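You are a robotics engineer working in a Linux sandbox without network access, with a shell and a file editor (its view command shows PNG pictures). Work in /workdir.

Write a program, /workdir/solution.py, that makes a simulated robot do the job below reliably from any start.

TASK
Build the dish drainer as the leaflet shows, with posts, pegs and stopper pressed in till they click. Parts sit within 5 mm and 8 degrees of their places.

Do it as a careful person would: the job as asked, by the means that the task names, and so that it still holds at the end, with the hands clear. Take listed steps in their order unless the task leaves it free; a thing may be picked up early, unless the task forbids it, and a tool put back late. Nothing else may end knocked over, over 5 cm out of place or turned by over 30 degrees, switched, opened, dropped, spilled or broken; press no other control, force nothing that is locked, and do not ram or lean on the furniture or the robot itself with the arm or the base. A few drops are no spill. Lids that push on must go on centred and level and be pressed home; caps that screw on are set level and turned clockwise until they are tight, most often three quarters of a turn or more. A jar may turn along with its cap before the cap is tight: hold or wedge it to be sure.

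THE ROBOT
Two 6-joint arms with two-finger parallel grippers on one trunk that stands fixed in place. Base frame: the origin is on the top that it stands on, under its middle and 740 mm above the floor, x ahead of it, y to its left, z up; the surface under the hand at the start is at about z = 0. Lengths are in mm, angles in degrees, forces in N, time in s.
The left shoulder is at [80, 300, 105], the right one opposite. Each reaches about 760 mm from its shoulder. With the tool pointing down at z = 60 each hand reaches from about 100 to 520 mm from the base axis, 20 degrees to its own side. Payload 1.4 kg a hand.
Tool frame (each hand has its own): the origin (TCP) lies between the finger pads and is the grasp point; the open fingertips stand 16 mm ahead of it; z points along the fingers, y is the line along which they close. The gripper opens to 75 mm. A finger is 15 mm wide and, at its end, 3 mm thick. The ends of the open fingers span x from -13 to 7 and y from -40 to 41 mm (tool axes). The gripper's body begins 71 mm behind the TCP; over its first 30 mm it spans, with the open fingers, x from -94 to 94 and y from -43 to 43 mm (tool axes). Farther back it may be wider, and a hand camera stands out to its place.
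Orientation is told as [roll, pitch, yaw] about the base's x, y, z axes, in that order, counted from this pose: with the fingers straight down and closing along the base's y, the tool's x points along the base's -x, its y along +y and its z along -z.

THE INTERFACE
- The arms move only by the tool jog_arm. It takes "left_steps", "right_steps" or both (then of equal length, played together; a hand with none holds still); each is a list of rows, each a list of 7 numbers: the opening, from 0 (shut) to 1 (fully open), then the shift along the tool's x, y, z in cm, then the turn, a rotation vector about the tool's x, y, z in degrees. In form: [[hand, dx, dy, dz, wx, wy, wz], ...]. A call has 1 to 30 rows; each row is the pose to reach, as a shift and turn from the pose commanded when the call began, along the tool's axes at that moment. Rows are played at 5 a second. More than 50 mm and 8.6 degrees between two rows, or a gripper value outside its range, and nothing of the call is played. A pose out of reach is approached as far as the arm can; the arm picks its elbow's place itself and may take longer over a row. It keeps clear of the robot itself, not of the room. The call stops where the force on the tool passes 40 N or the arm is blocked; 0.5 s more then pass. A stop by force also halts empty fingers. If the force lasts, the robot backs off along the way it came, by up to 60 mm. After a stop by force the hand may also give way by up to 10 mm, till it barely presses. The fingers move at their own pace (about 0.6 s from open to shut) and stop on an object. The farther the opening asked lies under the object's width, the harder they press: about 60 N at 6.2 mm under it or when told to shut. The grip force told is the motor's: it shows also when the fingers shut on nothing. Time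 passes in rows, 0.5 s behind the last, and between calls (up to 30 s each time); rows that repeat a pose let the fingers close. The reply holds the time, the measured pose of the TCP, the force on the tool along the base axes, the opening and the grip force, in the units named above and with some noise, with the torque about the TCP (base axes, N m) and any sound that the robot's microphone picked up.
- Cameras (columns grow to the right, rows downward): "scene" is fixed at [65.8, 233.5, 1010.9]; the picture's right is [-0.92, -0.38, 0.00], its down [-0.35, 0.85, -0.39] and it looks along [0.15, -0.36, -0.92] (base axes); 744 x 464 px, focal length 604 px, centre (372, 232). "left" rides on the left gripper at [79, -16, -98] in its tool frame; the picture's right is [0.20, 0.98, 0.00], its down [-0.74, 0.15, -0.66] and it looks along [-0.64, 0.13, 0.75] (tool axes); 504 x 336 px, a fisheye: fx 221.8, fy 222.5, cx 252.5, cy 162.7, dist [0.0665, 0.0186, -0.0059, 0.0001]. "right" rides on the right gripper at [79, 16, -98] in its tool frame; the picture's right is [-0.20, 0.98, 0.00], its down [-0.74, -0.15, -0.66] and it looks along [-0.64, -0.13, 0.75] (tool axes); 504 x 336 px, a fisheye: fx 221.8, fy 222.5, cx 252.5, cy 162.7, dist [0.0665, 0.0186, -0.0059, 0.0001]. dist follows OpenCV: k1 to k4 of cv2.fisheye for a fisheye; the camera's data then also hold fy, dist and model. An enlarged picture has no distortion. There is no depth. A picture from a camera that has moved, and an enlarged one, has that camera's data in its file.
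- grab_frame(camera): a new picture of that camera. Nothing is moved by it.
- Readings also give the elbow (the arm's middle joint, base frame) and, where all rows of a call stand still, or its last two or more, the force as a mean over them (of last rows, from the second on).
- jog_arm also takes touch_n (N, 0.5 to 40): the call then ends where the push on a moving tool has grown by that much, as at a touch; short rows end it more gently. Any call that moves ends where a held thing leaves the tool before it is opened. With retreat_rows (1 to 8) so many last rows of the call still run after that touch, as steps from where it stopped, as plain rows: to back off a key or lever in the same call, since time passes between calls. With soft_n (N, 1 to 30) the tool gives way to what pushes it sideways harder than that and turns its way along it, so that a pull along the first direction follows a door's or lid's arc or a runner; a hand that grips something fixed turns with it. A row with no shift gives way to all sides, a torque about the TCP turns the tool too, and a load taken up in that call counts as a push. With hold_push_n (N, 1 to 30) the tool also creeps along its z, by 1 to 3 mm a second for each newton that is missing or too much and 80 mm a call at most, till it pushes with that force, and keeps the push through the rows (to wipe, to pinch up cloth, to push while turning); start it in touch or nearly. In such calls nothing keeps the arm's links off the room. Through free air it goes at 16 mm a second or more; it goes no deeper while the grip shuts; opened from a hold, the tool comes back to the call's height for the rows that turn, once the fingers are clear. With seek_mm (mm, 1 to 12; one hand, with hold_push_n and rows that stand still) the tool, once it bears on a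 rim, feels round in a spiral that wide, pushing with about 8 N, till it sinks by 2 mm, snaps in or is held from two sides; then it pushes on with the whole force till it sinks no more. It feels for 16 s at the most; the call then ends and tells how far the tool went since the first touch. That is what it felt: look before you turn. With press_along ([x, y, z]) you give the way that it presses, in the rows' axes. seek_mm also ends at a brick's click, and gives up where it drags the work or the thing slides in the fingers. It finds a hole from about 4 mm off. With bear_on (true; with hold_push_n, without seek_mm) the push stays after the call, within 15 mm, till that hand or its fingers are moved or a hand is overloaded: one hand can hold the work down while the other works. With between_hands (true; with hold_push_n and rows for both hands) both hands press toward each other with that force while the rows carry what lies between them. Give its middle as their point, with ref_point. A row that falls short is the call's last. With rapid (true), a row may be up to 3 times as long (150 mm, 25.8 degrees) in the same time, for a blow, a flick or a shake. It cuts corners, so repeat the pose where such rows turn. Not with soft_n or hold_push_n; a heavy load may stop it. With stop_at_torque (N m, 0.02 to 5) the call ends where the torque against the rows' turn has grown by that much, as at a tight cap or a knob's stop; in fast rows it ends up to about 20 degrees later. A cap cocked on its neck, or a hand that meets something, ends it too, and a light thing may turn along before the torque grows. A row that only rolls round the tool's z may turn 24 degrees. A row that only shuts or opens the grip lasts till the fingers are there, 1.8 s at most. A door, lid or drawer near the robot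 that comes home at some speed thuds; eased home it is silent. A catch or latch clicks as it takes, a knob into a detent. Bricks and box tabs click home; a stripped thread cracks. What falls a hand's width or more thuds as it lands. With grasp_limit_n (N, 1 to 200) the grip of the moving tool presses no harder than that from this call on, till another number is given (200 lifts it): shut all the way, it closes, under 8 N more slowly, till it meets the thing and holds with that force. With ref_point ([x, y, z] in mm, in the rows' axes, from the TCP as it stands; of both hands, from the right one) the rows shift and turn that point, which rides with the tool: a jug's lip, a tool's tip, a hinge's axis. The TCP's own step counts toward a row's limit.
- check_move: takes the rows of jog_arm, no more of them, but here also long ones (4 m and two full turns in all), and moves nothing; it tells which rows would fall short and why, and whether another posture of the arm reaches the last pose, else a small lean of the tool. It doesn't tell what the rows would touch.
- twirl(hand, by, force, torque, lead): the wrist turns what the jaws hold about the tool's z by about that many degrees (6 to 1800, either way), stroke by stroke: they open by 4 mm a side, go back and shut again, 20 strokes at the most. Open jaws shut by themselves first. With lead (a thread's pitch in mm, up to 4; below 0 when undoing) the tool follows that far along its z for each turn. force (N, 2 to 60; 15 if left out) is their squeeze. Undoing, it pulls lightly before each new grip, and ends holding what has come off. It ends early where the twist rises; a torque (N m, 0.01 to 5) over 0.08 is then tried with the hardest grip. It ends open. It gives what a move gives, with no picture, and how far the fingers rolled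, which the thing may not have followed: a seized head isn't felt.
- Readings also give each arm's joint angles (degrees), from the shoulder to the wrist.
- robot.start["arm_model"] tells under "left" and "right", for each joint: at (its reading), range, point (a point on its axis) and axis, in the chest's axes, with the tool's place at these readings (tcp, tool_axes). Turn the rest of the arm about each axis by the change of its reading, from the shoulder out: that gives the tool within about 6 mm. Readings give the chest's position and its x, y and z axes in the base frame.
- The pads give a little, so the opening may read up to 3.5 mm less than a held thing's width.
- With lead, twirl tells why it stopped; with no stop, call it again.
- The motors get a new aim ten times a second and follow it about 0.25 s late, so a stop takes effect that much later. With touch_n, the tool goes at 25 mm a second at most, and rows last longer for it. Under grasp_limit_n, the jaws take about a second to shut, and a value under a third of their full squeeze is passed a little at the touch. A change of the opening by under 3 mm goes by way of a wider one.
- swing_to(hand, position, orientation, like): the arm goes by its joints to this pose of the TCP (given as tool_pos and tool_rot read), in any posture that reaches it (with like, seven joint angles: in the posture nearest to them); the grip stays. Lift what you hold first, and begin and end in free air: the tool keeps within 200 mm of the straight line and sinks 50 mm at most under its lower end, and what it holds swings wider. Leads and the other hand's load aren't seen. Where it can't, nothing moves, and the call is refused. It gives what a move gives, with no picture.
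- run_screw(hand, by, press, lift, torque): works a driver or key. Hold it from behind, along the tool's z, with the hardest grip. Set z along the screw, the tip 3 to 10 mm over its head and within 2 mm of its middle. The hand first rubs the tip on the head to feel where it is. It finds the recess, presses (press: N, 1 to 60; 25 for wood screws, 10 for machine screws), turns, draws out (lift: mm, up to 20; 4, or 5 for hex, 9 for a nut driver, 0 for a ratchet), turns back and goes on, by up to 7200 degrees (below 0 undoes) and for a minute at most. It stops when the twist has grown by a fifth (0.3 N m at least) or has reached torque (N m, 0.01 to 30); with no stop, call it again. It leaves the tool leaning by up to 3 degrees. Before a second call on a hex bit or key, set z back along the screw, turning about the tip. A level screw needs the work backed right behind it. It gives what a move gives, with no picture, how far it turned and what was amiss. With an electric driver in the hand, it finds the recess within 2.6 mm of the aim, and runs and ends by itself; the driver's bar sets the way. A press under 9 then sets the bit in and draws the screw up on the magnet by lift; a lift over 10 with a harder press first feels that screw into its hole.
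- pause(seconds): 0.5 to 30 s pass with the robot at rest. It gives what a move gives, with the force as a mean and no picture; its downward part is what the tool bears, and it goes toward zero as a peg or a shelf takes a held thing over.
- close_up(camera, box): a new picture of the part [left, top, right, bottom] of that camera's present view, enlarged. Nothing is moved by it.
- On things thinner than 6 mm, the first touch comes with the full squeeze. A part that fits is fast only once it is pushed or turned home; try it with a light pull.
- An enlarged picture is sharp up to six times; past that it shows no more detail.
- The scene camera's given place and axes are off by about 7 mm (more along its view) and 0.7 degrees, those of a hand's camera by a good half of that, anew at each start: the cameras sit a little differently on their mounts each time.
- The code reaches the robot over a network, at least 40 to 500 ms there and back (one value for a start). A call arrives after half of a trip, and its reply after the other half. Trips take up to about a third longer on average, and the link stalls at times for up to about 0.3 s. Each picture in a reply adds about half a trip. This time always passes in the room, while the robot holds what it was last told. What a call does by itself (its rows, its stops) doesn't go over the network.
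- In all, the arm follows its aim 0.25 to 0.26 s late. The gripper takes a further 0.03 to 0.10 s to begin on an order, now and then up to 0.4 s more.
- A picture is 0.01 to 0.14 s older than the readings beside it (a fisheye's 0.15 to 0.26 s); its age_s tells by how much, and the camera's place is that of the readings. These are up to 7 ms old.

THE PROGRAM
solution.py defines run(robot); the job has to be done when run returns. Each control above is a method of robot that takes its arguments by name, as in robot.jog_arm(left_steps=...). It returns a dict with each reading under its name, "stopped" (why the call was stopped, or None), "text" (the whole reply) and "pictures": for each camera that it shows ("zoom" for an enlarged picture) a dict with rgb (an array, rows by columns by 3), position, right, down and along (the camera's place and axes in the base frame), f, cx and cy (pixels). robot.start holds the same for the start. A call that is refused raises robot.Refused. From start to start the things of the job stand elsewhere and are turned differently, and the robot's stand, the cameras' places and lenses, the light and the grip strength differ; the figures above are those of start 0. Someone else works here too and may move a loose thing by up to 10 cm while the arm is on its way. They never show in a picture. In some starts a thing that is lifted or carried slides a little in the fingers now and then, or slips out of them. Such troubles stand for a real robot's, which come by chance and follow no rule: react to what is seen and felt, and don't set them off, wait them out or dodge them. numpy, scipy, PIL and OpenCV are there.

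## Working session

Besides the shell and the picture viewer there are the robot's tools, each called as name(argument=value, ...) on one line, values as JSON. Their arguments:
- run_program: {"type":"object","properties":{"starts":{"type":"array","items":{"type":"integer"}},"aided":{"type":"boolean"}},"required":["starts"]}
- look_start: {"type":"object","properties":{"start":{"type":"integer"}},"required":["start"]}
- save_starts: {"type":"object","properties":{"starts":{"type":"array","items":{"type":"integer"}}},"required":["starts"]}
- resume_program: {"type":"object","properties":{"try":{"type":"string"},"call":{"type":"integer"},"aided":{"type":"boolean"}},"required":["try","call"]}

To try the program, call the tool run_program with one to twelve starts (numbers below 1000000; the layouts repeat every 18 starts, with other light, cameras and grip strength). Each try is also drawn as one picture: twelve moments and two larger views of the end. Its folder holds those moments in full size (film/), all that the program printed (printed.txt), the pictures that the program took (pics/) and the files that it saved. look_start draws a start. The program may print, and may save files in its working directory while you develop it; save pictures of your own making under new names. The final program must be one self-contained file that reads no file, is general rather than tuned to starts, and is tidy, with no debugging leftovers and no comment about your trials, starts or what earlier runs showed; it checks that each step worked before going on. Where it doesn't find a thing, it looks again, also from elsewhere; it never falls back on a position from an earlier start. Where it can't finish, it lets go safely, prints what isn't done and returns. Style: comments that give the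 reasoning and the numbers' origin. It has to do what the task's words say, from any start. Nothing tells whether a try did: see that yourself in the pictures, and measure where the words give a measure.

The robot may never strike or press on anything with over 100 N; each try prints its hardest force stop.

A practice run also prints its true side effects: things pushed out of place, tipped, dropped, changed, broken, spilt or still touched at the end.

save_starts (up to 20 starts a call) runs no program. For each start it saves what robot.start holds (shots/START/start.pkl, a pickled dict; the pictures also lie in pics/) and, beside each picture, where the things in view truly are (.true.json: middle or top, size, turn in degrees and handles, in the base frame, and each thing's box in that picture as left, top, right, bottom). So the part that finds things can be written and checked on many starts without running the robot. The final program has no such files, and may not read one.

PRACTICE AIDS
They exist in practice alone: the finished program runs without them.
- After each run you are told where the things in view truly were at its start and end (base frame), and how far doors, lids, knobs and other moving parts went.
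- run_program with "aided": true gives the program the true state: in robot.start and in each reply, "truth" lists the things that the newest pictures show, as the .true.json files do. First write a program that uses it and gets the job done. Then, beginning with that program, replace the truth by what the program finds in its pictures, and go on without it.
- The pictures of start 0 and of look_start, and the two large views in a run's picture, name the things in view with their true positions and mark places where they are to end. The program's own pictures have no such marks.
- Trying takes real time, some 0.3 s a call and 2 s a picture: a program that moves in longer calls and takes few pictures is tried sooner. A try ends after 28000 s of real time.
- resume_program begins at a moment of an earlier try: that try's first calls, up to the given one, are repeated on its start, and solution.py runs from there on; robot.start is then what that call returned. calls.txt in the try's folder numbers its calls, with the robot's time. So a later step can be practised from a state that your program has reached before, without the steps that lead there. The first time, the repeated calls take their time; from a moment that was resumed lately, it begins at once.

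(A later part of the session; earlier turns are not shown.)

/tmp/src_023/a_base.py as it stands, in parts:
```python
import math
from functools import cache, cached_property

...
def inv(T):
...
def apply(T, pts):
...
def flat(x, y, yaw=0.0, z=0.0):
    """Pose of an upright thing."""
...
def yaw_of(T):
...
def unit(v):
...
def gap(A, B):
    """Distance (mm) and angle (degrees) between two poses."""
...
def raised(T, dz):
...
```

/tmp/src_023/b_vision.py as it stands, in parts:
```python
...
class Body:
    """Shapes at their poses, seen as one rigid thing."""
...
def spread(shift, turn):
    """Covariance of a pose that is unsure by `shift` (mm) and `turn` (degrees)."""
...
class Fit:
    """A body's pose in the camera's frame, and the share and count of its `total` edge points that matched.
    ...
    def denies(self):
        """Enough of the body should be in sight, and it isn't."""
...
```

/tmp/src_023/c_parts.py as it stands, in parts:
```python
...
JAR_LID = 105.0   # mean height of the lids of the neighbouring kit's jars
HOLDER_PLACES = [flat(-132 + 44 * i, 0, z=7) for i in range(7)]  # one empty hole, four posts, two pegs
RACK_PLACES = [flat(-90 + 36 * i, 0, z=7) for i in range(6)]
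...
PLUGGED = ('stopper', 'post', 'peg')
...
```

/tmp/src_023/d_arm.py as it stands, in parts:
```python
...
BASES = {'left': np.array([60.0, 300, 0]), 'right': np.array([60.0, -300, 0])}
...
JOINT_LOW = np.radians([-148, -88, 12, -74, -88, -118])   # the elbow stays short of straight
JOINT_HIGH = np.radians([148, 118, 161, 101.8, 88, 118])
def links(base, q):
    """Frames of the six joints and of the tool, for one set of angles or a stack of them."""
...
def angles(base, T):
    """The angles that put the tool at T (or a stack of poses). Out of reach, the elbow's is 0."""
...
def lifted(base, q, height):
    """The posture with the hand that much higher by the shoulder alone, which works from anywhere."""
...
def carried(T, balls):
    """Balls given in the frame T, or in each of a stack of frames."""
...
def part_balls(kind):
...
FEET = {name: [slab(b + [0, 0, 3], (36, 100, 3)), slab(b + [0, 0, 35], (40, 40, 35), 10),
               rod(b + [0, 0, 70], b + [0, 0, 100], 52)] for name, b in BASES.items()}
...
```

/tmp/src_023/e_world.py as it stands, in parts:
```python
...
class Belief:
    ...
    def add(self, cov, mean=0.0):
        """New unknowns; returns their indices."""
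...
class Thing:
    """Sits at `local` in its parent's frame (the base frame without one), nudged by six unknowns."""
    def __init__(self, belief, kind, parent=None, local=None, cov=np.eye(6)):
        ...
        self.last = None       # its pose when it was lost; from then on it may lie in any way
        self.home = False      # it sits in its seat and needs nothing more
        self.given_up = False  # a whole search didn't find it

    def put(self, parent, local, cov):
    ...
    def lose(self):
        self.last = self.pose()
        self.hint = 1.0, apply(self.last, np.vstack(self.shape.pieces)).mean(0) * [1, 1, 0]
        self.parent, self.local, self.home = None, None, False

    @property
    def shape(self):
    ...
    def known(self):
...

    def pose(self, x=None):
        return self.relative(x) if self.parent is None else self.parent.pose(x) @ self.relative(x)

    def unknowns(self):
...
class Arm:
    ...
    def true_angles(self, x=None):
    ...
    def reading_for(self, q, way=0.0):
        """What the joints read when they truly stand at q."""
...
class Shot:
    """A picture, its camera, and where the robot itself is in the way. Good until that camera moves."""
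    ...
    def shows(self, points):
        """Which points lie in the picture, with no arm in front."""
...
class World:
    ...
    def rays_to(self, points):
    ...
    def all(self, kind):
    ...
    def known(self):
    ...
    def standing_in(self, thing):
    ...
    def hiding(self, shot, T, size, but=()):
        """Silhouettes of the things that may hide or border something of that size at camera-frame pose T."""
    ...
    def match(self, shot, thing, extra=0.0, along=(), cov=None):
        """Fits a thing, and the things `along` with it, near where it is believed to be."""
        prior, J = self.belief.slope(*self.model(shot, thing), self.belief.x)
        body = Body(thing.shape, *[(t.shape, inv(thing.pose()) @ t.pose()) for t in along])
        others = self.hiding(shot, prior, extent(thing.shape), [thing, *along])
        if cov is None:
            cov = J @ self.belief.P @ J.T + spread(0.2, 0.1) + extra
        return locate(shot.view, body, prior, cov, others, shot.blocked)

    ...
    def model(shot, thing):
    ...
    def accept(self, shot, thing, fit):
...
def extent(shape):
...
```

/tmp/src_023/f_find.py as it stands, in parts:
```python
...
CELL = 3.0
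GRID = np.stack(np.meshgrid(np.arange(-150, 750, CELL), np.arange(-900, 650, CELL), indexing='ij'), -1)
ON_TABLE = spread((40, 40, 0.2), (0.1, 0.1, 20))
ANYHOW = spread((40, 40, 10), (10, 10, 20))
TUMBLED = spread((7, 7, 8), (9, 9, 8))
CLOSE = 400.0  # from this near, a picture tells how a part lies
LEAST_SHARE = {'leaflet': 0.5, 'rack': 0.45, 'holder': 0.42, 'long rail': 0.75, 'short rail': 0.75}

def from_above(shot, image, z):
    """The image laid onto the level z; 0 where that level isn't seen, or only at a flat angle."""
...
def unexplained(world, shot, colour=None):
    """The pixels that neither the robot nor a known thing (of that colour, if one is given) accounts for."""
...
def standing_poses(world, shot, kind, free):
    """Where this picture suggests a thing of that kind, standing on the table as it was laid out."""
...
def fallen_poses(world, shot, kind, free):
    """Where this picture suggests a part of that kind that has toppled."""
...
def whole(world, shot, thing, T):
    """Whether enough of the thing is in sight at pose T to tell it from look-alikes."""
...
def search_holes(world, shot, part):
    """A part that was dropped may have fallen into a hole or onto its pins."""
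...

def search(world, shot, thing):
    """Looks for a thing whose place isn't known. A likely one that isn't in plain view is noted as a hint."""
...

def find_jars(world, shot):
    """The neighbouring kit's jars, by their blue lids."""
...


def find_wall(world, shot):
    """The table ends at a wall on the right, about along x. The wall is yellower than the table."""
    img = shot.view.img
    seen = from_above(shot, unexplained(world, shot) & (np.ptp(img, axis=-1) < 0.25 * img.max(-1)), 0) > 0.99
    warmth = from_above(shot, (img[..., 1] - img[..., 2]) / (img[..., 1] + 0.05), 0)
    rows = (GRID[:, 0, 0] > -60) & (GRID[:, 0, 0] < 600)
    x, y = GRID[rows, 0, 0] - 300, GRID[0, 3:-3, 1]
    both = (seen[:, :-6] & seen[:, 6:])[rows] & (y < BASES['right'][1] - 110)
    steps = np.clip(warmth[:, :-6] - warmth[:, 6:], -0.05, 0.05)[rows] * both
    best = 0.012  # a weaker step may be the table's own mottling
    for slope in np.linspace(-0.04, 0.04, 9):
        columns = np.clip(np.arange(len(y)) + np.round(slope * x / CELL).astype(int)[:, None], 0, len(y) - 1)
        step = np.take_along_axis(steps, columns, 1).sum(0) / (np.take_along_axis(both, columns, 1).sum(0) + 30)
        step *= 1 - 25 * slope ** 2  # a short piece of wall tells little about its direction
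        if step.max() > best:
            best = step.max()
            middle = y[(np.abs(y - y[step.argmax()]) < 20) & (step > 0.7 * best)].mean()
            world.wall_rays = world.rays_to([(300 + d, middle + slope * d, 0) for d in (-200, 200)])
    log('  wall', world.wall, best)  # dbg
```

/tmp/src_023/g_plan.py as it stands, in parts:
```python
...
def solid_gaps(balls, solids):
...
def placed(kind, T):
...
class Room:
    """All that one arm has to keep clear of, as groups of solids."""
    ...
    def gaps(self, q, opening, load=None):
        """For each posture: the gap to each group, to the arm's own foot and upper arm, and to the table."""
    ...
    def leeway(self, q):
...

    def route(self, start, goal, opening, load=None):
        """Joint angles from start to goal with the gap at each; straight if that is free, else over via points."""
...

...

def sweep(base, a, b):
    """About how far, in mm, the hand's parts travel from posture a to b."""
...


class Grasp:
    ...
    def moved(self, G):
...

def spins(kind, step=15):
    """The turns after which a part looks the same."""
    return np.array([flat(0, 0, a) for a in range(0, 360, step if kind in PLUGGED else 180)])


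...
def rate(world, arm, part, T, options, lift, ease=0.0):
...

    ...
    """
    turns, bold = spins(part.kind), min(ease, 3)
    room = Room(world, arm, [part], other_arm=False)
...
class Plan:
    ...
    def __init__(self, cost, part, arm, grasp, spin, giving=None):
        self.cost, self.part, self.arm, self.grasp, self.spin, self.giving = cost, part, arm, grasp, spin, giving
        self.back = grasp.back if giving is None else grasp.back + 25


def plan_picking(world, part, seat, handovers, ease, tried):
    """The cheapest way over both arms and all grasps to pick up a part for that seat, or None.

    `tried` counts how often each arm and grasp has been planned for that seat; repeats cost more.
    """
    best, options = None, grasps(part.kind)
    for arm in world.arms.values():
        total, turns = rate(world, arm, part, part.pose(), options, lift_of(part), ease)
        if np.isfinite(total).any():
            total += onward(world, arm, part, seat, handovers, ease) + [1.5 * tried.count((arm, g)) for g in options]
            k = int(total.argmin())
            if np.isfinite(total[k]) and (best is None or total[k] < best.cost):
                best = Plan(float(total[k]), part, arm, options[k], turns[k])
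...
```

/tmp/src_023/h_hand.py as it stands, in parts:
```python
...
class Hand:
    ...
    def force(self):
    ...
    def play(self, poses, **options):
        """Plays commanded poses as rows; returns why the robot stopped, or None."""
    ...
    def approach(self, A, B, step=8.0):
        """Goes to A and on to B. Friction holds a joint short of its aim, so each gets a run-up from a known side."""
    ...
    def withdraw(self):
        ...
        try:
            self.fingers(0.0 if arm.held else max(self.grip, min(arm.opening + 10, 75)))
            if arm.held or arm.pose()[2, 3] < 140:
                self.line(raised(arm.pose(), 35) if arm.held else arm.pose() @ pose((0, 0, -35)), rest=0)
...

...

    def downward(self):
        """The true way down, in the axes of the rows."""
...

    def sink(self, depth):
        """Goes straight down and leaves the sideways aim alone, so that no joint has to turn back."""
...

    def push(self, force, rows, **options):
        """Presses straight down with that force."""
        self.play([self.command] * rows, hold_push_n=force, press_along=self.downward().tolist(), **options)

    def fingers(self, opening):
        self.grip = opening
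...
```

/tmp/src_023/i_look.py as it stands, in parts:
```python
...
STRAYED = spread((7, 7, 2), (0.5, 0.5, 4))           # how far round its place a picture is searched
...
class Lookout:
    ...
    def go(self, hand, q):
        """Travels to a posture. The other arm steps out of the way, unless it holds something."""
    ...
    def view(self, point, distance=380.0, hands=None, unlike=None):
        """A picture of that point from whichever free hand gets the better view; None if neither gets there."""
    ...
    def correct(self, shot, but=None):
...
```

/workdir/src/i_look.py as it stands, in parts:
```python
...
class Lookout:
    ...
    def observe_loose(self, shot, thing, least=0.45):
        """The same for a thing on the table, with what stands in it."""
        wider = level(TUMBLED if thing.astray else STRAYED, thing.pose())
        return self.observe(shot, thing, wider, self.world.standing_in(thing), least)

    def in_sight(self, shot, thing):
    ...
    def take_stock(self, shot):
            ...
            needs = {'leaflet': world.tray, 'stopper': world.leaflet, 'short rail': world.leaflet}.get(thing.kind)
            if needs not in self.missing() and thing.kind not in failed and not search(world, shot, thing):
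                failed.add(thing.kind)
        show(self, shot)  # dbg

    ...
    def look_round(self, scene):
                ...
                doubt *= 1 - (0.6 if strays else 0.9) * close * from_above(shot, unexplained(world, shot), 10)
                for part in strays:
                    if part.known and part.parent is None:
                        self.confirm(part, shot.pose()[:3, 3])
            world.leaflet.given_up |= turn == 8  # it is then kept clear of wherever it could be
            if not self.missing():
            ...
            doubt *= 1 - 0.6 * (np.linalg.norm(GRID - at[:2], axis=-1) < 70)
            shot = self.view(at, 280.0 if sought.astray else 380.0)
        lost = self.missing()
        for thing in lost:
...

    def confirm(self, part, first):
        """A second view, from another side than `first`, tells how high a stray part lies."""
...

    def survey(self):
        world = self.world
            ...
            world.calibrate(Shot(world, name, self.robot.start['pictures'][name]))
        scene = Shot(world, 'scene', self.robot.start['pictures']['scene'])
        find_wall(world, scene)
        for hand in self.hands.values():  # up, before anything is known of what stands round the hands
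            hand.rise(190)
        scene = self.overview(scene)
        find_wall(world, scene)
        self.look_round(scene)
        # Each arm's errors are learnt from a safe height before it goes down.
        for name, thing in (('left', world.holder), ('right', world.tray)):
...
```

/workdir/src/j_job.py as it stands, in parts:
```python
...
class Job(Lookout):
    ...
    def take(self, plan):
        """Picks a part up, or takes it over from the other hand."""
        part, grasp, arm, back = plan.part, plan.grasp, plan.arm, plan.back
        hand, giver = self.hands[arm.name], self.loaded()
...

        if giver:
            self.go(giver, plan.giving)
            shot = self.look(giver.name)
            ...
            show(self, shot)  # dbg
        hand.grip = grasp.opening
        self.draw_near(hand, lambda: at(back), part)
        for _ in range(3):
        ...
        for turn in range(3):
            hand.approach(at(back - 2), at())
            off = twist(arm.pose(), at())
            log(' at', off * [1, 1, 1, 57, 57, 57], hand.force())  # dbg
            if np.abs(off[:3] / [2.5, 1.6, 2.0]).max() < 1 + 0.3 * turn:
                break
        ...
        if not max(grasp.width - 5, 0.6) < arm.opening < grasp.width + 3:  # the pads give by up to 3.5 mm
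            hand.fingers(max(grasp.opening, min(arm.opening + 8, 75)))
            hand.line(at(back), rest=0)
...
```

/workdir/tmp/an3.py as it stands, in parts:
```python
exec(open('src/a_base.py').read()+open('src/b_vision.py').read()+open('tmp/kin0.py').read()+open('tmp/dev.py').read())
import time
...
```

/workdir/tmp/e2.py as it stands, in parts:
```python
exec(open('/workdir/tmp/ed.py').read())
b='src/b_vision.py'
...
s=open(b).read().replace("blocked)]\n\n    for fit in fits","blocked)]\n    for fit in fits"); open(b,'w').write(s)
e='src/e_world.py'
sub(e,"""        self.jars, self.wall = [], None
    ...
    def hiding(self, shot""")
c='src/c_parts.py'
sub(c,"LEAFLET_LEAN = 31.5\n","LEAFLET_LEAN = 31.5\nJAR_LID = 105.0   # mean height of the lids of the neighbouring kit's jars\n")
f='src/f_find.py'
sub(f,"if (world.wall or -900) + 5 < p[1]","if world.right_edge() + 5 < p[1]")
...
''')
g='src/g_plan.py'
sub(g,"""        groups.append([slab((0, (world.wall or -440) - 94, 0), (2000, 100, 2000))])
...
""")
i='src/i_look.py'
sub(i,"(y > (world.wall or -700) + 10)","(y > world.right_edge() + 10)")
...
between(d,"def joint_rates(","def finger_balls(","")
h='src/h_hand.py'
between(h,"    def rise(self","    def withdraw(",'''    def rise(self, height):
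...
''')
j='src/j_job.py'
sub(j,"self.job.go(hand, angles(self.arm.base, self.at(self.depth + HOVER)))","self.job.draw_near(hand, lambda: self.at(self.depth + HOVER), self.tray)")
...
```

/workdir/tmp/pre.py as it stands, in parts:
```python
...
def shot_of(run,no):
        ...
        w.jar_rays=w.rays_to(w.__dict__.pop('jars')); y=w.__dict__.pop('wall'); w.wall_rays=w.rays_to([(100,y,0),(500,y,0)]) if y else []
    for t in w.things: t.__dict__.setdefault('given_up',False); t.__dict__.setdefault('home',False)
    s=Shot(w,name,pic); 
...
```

```bash
cd /workdir && cat > tmp/e1.py <<'EOF'
exec(open('/workdir/tmp/ed.py').read())
# --- wall
between('f_find.py','def find_wall(world, shot):',None,'''def find_wall(world, shot):
    """The table ends at a wall on the right, about along x. The wall is yellower than the table."""
    img = shot.view.img
    seen = from_above(shot, unexplained(world, shot) & (np.ptp(img, axis=-1) < 0.25 * img.max(-1)), 0) > 0.99
    warmth = from_above(shot, (img[..., 1] - img[..., 2]) / (img[..., 1] + 0.05), 0)
    rows = (GRID[:, 0, 0] > -60) & (GRID[:, 0, 0] < 600)
    x, y = GRID[rows, 0, 0] - 300, GRID[0, 3:-3, 1]
    both = (seen[:, :-6] & seen[:, 6:])[rows] & (y < BASES['right'][1] - 110)
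    if world.jars:  # they stand in for the wall's foot where that is hidden
        expected = np.median(world.jars, 0)[1] - BENCH
        world.wall_rays = world.rays_to([(100, expected + 5, 0), (500, expected + 5, 0)])
        both &= np.abs(y - expected) < 45
    steps = np.clip(warmth[:, :-6] - warmth[:, 6:], -0.05, 0.05)[rows] * both
    best = 0.02 if world.jars else 0.012  # a weaker step may be the table's own mottling
    for slope in np.linspace(-0.04, 0.04, 9):
        columns = np.clip(np.arange(len(y)) + np.round(slope * x / CELL).astype(int)[:, None], 0, len(y) - 1)
        step = np.take_along_axis(steps, columns, 1).sum(0) / (np.take_along_axis(both, columns, 1).sum(0) + 30)
        step *= 1 - 25 * slope ** 2  # a short piece of wall tells little about its direction
        if step.max() > best:
            best = step.max()
            middle = y[(np.abs(y - y[step.argmax()]) < 20) & (step > 0.7 * best)].mean()
            world.wall_rays = world.rays_to([(300 + d, middle + slope * d, 0) for d in (-200, 200)])
    log('  wall', world.wall, best, world.jars)  # dbg
''')
sub('c_parts.py',"HOLDER_PLACES =","BENCH = 785.0     # from those jars to the wall on the right\nHOLDER_PLACES =")
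sub('i_look.py','''        scene = Shot(world, 'scene', self.robot.start['pictures']['scene'])
        find_wall(world, scene)
''','''        scene = Shot(world, 'scene', self.robot.start['pictures']['scene'])
        find_jars(world, scene)
        find_wall(world, scene)
''')
sub('i_look.py','''        scene = self.overview(scene)
        find_wall(world, scene)
''','''        scene = self.overview(scene)
        find_jars(world, scene)
        find_wall(world, scene)
''')
# --- route
between('g_plan.py','    def route(self, start, goal, opening, load=None):','def sweep(base, a, b):','''    def detours(self, start, goal):
        """Via points to try: none; up to one level and across; and ever wilder ones by chance."""
        base, rng, tries = self.arm.base, np.random.default_rng(0), [[]]
        ends = [(q, links(base, q)[6]) for q in (start, goal)]
        for level in np.arange(min(T[2, 3] for _, T in ends) + 15, 330, 15):
            rises = [(q, T, level - T[2, 3]) for q, T in ends if level > T[2, 3] + 5]
            swung = [lifted(base, q, rise) for q, _, rise in rises]
            plumb = [angles(base, raised(T, rise)) for _, T, rise in rises]
            tries += [[a if self.leeway(a) > 3 else b for a, b in zip(plumb, swung)], swung]
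        for k in range(400):  # raising the shoulder or the elbow lifts the hand
            size = math.radians(3 + k / 8)
            lifts = [-size * rng.uniform([0, -0.3, -0.5, 0, 0, 0], [0, 1.3, 1.3, 0, 0, 0])
                     + size * rng.normal(size=6) * [0.2, 0, 0, 0.4, 0.3, 0.5] * (k % 2) for _ in range(2)]
            shares = rng.uniform(0, 0.3, 2) * (k % 3 == 0)
            tries.append([start + shares[0] * (goal - start) + lifts[0], goal + shares[1] * (start - goal) + lifts[1]])
        return [np.array([start, *[np.clip(v, JOINT_LOW + 0.1, JOINT_HIGH - 0.1) for v in vias], goal]) for vias in tries]

    def route(self, start, goal, opening, load):
        """A free way from start to goal, as legs of joint angles with the gap at each; None if there is none."""
        base, ends = self.arm.base, np.array([start, goal])
        end_gaps = self.gaps(ends, opening, load).min(1)
        if end_gaps[1] < -4:
            log('  route blocked', np.round(self.gaps(ends, opening, load)[1]))  # dbg
            return None
        end_points, least = links(base, ends)[6][:, :3, 3], min(end_gaps.min() - 1.5, 6)

        def leg(a, b, step):
            q = np.linspace(a, b, int(sweep(base, a, b) / step) + 2)
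            return q, self.gaps(q, opening, load).min(1)

        def lack(q, gaps):
            """The mm missing to a gap of 22. Near an end that is itself tight, it is enough for the gap to grow."""
            away = np.linalg.norm(links(base, q)[6][:, None, :3, 3] - end_points, axis=-1)
            return max((np.minimum((end_gaps + 0.12 * away).min(1) - 1.5, 22) - gaps).max(), 0) + 100 * (gaps.min() < least)

        def effort(stops):
            """What a way's height and winding are worth in such mm. A part is carried low, as it may fall."""
            return links(base, stops)[6][:, 2, 3].max() / (15 if len(load) else 50) + np.abs(np.diff(stops, axis=0)).sum()

        best = np.inf, None
        for cost, stops in sorted([(effort(stops), stops) for stops in self.detours(start, goal)], key=lambda way: way[0]):
            if cost >= best[0]:
                break
            worst = 0.0
            for step in (14, 5):  # coarsely first, which rules most ways out
                legs = []
                for a, b in zip(stops, stops[1:]):
                    if cost + worst < best[0]:
                        legs.append(leg(a, b, step))
                        worst = max(worst, lack(*legs[-1]))
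            if cost + worst < best[0]:
                best = cost + worst, legs
        log('  route', len(best[1]), round(max(lack(*l) for l in best[1]), 1), round(min(g.min() for _, g in best[1]), 1), end_gaps, end_points[:, 2], round(max(links(base, q)[6][:, 2, 3].max() for q, _ in best[1])), len(load) > 0)  # dbg
        return best[1] if min(gaps.min() for _, gaps in best[1]) >= least else None


''')
# --- opening
sub('g_plan.py','''        self.back = grasp.back if giving is None else grasp.back + 25
''','''        self.back = grasp.back if giving is None else grasp.back + 25

    def at(self, short=0.0):
        """The tool's pose at the grasp, or that far short of it."""
        return self.part.pose() @ self.spin @ self.grasp.G @ pose((0, 0, -short))

    def opening(self, world):
        """The opening that leaves the fingers as far from the part as from its neighbours, up to 9 mm."""
        if self.giving is not None:
            return self.grasp.opening
        room = Room(world, self.arm, [self.part], other_arm=False)
        q = angles(self.arm.base, np.array([self.at(share * self.back) for share in (0, 0.5, 1)]))
        options = np.minimum(np.linspace(self.grasp.opening, self.grasp.width + 18, 6), 75)
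        return float(max(options, key=lambda wide: min((wide - self.grasp.width) / 2, room.gaps(q, wide)[:, :-1].min() - 2)))
''')
sub('g_plan.py',"turns, bold = spins(part.kind), min(ease, 3)","turns, bold = spins(part.kind, 7.5 if ease else 15), min(ease, 3)")
sub('g_plan.py',"def spins(kind, step=15):","def spins(kind, step):")
sub('g_plan.py',"for a in range(0, 360, step if kind in PLUGGED else 180)","for a in np.arange(0, 360, step if kind in PLUGGED else 180)")
between('j_job.py','        part, grasp, arm, back = plan.part','        if giver:\n            self.go(giver','''        part, grasp, arm, back, at = plan.part, plan.grasp, plan.arm, plan.back, plan.at
        hand, giver, opening = self.hands[arm.name], self.loaded(), plan.opening(self.world)
        log('PLAN', part.kind, arm.name, round(plan.cost, 1), grasp.G[:3, 3], grasp.G[:3, 2], part.pose()[:3, 3], part.pose()[:3, 2], round(opening - grasp.width), 'HANDOVER' if giver else '')  # dbg
''')
sub('j_job.py',"        hand.grip = grasp.opening\n","        hand.fingers(opening)\n")
sub('j_job.py','''            hand.approach(at(back - 2), at())
''','''            hand.approach(at(back - 2), at(), 3.5)  # slowly, since the joints trail their aims unequally
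''')
sub('j_job.py',"if np.abs(off[:3] / [2.5, 1.6, 2.0]).max() < 1 + 0.3 * turn:","if np.abs(off[:3] / [2.5 if part.kind in PLUGGED else 4.5, 1.8, 2.0]).max() < 1 + 0.3 * turn:")
sub('j_job.py',"hand.fingers(max(grasp.opening, min(arm.opening + 8, 75)))","hand.fingers(max(opening, min(arm.opening + 8, 75)))")
# --- withdraw
sub('h_hand.py','''            self.fingers(0.0 if arm.held else max(self.grip, min(arm.opening + 10, 75)))
''','''            if not arm.held and self.grip < arm.opening + 3 < self.grip + 80 and self.grip == 0:
                self.fingers(min(arm.opening + 10, 75))
''')
sub('h_hand.py',"if not arm.held and self.grip < arm.opening + 3 < self.grip + 80 and self.grip == 0:","if self.grip == 0 and not arm.held:")
# --- push
between('h_hand.py','    def downward(self):','    def sink(self, depth):','''    def downward(self, give=0.0):
        """The true way down, in the axes of the rows; `give` slants it by that share of the wrist's lean."""
        arm = self.arm
        lever = links(arm.base, arm.true_angles())[3][:3, 3] - arm.pose()[:3, 3]
        step = 12 * unit(lever * [give, give, -1] if give else [0, 0, -1])
        lower = arm.reading_for(angles(arm.base, pose(step) @ arm.pose()), arm.way)
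        return unit(self.command[:3, :3].T @ (links(arm.base, lower)[6] - arm.read)[:3, 3])

''')
sub('h_hand.py','''    def push(self, force, rows, **options):
        """Presses straight down with that force."""
        self.play([self.command] * rows, hold_push_n=force, press_along=self.downward().tolist(), **options)
''','''    def push(self, force, rows, **options):
        """Presses down with that force. Under a hard push a leaning wrist yields outward, which would drag the tray."""
        along = self.downward(0.5 if force > 15 else 0.0)
        self.play([self.command] * rows, hold_push_n=force, press_along=along.tolist(), **options)
''')
# --- strays
between('f_find.py','def search(world, shot, thing):','def find_jars(world, shot):','''def supposed(world, shot, thing, T, cov):
    """The fit of a thing that is supposed to be near pose T."""
    thing.put(None, T, 0 * cov)
    fit = world.match(shot, thing, along=world.standing_in(thing), cov=cov)
    there = shot.pose() @ fit.T
    if any(t is not thing and t.known and gap(t.pose(), there)[0] < 15 for t in world.all(thing.kind)):
        return Fit(fit.T)  # that is its twin
    return fit


def search(world, shot, thing):
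    """Looks for a thing as it was laid out. A likely one that isn't in plain view is noted as a hint."""
    kind, best = thing.kind, None
    doubt = spread((30, 50, 3), (0.7, 1, 2)) if kind == 'leaflet' else spread((7, 7, 4), (0.7, 0.7, 6))
    for T in standing_poses(world, shot, kind, unexplained(world, shot)):
        fit = supposed(world, shot, thing, T, doubt)
        there, merit = shot.pose() @ fit.T, fit.count * fit.share ** 2
        if fit.share > 0.4: log('  try', kind, T[:3, 3], '->', there[:3, 3], round(yaw_of(there)), round(fit.share, 2), fit.count)  # dbg
        if fit.share <= LEAST_SHARE.get(kind, 0.6) or fit.count < 9:
            continue
        if not whole(world, shot, thing, there):
            thing.hint = max(thing.hint, (merit, thing.middle(there)), key=lambda hint: hint[0])
        elif best is None or merit > best[0]:  # it stays flat on the table, whatever the camera's error makes of it
            best = merit, fit, flat(*there[:2, 3], yaw_of(there))
            if fit.share > 0.85 and kind not in ('cup', 'leaflet'):
                break
    thing.local = None
    if best is not None:
        thing.put(None, best[2], ON_TABLE)
        if kind != 'leaflet':  # only an obstacle, and not measured well enough to correct a camera
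            world.accept(shot, thing, best[1])
    return thing.known


def rests(world, part, T):
    """Whether the part at pose T touches something and sinks into nothing."""
    balls = carried(T, part_balls(part.kind))
    solids = FEET['left'] + FEET['right'] + [s for t in world.known() if t is not part for s in placed(t.kind, t.pose())]
    return -4.5 < min((balls[:, 2] - balls[:, 3]).min(), solid_gaps(balls, solids).min()) < 7


def cross_check(world, part, T, cov, shots):
    """Refines a supposed pose by each picture in turn. Returns it, its covariance, and how each picture fits it."""
    for shot in shots:
        fit = supposed(world, shot, part, T, cov + APART)
        if fit.shows():
            T, cov = shot.pose() @ fit.T, np.linalg.inv(np.linalg.inv(cov + APART) + fit.info)
    return T, cov, [supposed(world, shot, part, T, APART) for shot in shots]


def search_stray(world, shot, part):
    """Looks for a part that may lie in any way. One picture leaves that open, so two from different sides have to agree."""
    if search_holes(world, shot, part):
        return True
    kind, eye, free = part.kind, shot.pose()[:3, 3], unexplained(world, shot, part.shape.colour)
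    poses = standing_poses(world, shot, kind, free) + fallen_poses(world, shot, kind, free)
    # It may lie on the table, which is likeliest, or on other things, or be about where it was.
    leads = [(T, level(LYING, T), 1.0) for T in poses] + [(part.last, level(TUMBLED, part.last), 0.85)]
    leads += [(pose((eye - T[:3, 3]) * 14 / eye[2]) @ T, level(TUMBLED, T), 0.85) for T in poses]
    shares = [fit.share * fit.shows(0.55) for fit in (supposed(world, shot, part, T, cov) for T, cov, _ in leads)]
    fresh = [leads[k] for k in np.argsort([-s * lead[2] for s, lead in zip(shares, leads)])[:6] if shares[k]]
    shots, rated = [shot] + part.shots[:2], []
    for T, cov, favour in part.leads + fresh:
        T, cov, fits = cross_check(world, part, T, cov, shots)
        seen = [(s, fit) for s, fit in zip(shots, fits) if fit.total >= 10]
        if seen and rests(world, part, T) and not any(fit.denies() for fit in fits):
            sides = np.array([unit(s.pose()[:3, 3] - T[:3, 3]) for s, fit in seen if fit.shows(0.6)]).reshape(-1, 3)
            sure = (sides @ sides.T < 0.95).any() and any(whole(world, s, part, T) for s, _ in seen)
            rated.append((favour * np.mean([fit.share for _, fit in seen]) + 0.15 * sure, sure, (T, cov, favour)))
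        log('  lead', kind, T[:3, 3], T[:3, 2], favour, [(round(fit.share, 2), fit.total) for fit in fits], rests(world, part, T), rated and rated[-1][2][0] is T and rated[-1][:2])  # dbg
    rated.sort(key=lambda option: -option[0])
    part.local, part.leads = None, [lead for merit, _, lead in rated[:3] if merit > 0.5]
    if part.leads:
        merit, sure, (T, cov, _) = rated[0]
        part.shots, part.hint = [shot.frozen()] + part.shots, (merit, part.middle(T))
        if sure:
            part.put(None, T, cov + 2 * APART)
            part.shots, part.leads = [], []
    return part.known


''')
sub('f_find.py',"ANYHOW = spread((40, 40, 10), (10, 10, 20))\n","LYING = spread((7, 7, 1), (0.7, 0.7, 6))\n")
sub('f_find.py',"CLOSE = 400.0  # from this near, a picture tells how a part lies\n","APART = spread(0.7, 0.3)  # how far two cameras disagree about a pose\nCLOSE = 400.0  # from this near, a picture tells whether a part stands in a hole\n")
sub('e_world.py','''        self.hint = 1.0, apply(self.last, np.vstack(self.shape.pieces)).mean(0) * [1, 1, 0]
        self.parent, self.local, self.home = None, None, False
''','''        self.hint, self.leads, self.shots = (0.1, self.middle(self.last) * [1, 1, 0]), [], []
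        self.parent, self.local, self.home = None, None, False

    def middle(self, T):
        return apply(T, np.vstack(self.shape.pieces)).mean(0)
''')
sub('e_world.py','''        self.home = False      #''','''        self.leads, self.shots = [], []  # the poses in which it may lie, and the pictures that suggest them
        self.home = False      #''')
sub('e_world.py','''    def pose(self, x=None):
        return self.camera.pose(x) @ self.aim
''','''    def frozen(self):
        """A copy that stays good after the camera has moved."""
        kept = copy.copy(self)
        kept.camera = Thing(Belief(), 'camera', None, self.camera.pose())
        return kept

    def pose(self, x=None):
        return self.camera.pose(x) @ self.aim
''')
sub('e_world.py','''        prior, J = self.belief.slope(*self.model(shot, thing), self.belief.x)
        body = Body(thing.shape, *[(t.shape, inv(thing.pose()) @ t.pose()) for t in along])
        others = self.hiding(shot, prior, extent(thing.shape), [thing, *along])
        if cov is None:
            cov = J @ self.belief.P @ J.T + spread(0.2, 0.1) + extra
''','''        prior = inv(shot.pose()) @ thing.pose()
        body = Body(thing.shape, *[(t.shape, inv(thing.pose()) @ t.pose()) for t in along])
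        others = self.hiding(shot, prior, extent(thing.shape), [thing, *along])
        if cov is None:
            _, J = self.belief.slope(*self.model(shot, thing), self.belief.x)
            cov = J @ self.belief.P @ J.T + spread(0.2, 0.1) + extra
''')
sub('a_base.py','import math\n','import copy\nimport math\n')
sub('i_look.py','''        wider = level(TUMBLED if thing.astray else STRAYED, thing.pose())
        return self.observe(shot, thing, wider, self.world.standing_in(thing), least)
''','''        return self.observe(shot, thing, level(STRAYED, thing.pose()), self.world.standing_in(thing), least)
''')
sub('i_look.py','''            if needs not in self.missing() and thing.kind not in failed and not search(world, shot, thing):
                failed.add(thing.kind)
''','''            if thing.astray:
                search_stray(world, shot, thing)
            elif needs not in self.missing() and thing.kind not in failed and not search(world, shot, thing):
                failed.add(thing.kind)
''')
sub('i_look.py','''                for part in strays:
                    if part.known and part.parent is None:
                        self.confirm(part, shot.pose()[:3, 3])
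''','')
sub('i_look.py','''            shot = self.view(at, 280.0 if sought.astray else 380.0)
''','''            shot = self.view(at, 280.0 if sought.astray and sought.kind != 'long rail' else 380.0,
                             unlike=sought.shots[0].pose()[:3, 3] if sought.shots else None)
''')
between('i_look.py','    def confirm(self, part, first):','    def survey(self):','')
EOF
python3 tmp/e1.py && ./build.sh tmp/m3.py && grep -n "spins(" src/*.py && sed -i "s/t.__dict__.setdefault('home',False)/t.__dict__.setdefault('home',False); t.__dict__.setdefault('leads',[]); t.__dict__.setdefault('shots',[])/" tmp/pre.py
cat > tmp/s1.py <<'EOF'
# s1.py RUN shot shot ... : replay the stray search on stored pictures
exec(open('/workdir/tmp/pre.py').read())
np.set_printoptions(precision=2,suppress=True,linewidth=200)
import time
def log(*a):
    if 'see' not in a[0] and 'try' not in a[0]: print(*a)
memo={}; ims=[]
for no in map(int,sys.argv[2:]):
    w,s=shot_of(sys.argv[1],no); job=Job.__new__(Job); job.world=w; print('shot',no,s.name); t0=time.time()
    for k,t in enumerate(w.things):
        if k in memo and t.known and t.astray: t.local=None
        if k in memo: t.leads,t.shots=memo[k]
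    job.correct(s)
    for k,t in enumerate(w.things):
        if t.astray and t.parent is None and not t.known:
            r=search_stray(w,s,t); memo[k]=t.leads,t.shots; print('  =>',t.kind,r,t.hint,r and t.pose()[:3,[3,2]].T.ravel(),round(time.time()-t0,1))
    im=draw(w,s,2); ims.append(cv2.resize(im,(960,int(960*im.shape[0]/im.shape[1])),interpolation=cv2.INTER_AREA)[:600])
while len(ims)%2: ims.append(ims[0]*0)
cv2.imwrite('/workdir/tmp/a.png',np.vstack([np.hstack([cv2.resize(i,(960,600)) for i in ims[k:k+2]]) for k in range(0,len(ims),2)])[...,::-1])
EOF
python3 tmp/s1.py 023_start24 327 329 333; grep -n -e 'look at' -e TROUBLE runs/022_start28/log.txt | cut -c1-150; ls runs/022_start28/st | grep shot | head -20 | tr '\n' ' '
```

```text
src/g_plan.py:239:def spins(kind, step):
src/g_plan.py:256:    turns, bold = spins(part.kind, 7.5 if ease else 15), min(ease, 3)
src/g_plan.py:298:    gaps = np.array([ball_gap(first.balls, B) for B in carried(spins(first.kind, 45), second.balls)])
src/g_plan.py:383:    options, turns = grasps(part.kind), spins(part.kind, 45)
shot 327 scene
  lead long rail [ 232.99 -294.58    8.97] [ 1. -0.  0.] 1.0 [(0.84, 49)] True (np.float64(0.8367346938775511), np.False_)
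  lead long rail [ 229.98 -295.29   21.59] [ 0.99 -0.    0.14] 0.85 [(1.0, 52)] True (np.float64(0.85), np.False_)
  lead long rail [ 244.13 -295.15   21.63] [-0.99  0.   -0.15] 0.85 [(1.0, 52)] True (np.float64(0.85), np.False_)
  lead long rail [ 247.03 -296.54    8.97] [-1.  0. -0.] 1.0 [(0.77, 99)] True (np.float64(0.7676767676767676), np.False_)
  lead long rail [ 230.98 -294.     10.9 ] [0.44 0.07 0.9 ] 0.85 [(0.89, 56)] True (np.float64(0.7589285714285714), np.False_)
  lead long rail [ 240.07 -293.74   -0.  ] [0. 0. 1.] 1.0 [(0.64, 50)] True (np.float64(0.64), np.False_)
  => long rail False (np.float64(0.85), array([ 236.91, -295.3 ,   22.6 ])) False 4.5
shot 329 left
  lead long rail [ 229.38 -297.31   27.17] [ 0.99 -0.    0.14] 0.85 [(0.74, 78), (1.0, 51)] False []
  lead long rail [ 244.5  -297.49   27.93] [-1.  0.  0.] 0.85 [(0.81, 204), (0.67, 104)] False []
  lead long rail [ 233.89 -295.89   18.21] [1.   0.01 0.  ] 1.0 [(0.86, 65), (0.81, 48)] True (np.float64(0.8370192307692308), False)
  lead long rail [ 239.27 -323.87    2.8 ] [ 0.08 -0.06  0.99] 0.85 [(0.8, 69), (0.62, 47)] False False
  => long rail False (np.float64(0.8370192307692308), array([ 240.88, -295.81,   18.23])) False 3.8
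shot 333 right
  lead long rail [ 232.27 -296.46   21.91] [1.   0.01 0.  ] 1.0 [(0.91, 68), (0.84, 68), (0.81, 48)] True (np.float64(0.8541666666666666), False)
  lead long rail [ 236.83 -329.75   -3.17] [ 0.33 -0.03  0.95] 0.85 [(0.9, 77), (0.75, 69), (0.82, 44)] False False
  => long rail False (np.float64(0.8541666666666666), array([ 239.27, -296.41,   21.94])) False 3.4
58:[15 59] TROUBLE not where it was: stopper
91:[29 88]  look at [132.45 131.08  10.4 ] ['stopper']
440:[211 757] TROUBLE no free way for the right arm
790:[406 1515] TROUBLE out of reach
794:[412 1523] TROUBLE out of reach
shot0005.pkl shot0008.pkl shot0010.pkl shot0012.pkl shot0013.pkl shot0015.pkl shot0022.pkl shot0026.pkl shot0029.pkl shot0031.pkl shot0035.pkl shot0038.pkl shot0043.pkl shot0045.pkl shot0052.pkl shot0054.pkl shot0056.pkl shot0061.pkl shot0064.pkl shot0070.pkl 
```

```bash
cd /workdir && ls && wc -l src/* && cat build.sh
```

```text
build.sh
pics
runs
shots
solution.py
src
start0
tmp
    98 src/a_base.py
   428 src/b_vision.py
   170 src/c_parts.py
    99 src/d_arm.py
   380 src/e_world.py
   265 src/f_find.py
   468 src/g_plan.py
   183 src/h_hand.py
   217 src/i_look.py
   401 src/j_job.py
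  2709 total
#!/bin/bash
# build.sh MAIN : development build with the harness and an experiment's main()
cd /workdir; cat src/*.py tmp/harness.py "$1" > solution.py; python3 -m pyflakes solution.py 2>/dev/null | head; python3 -c "import ast;ast.parse(open('solution.py').read())"
```

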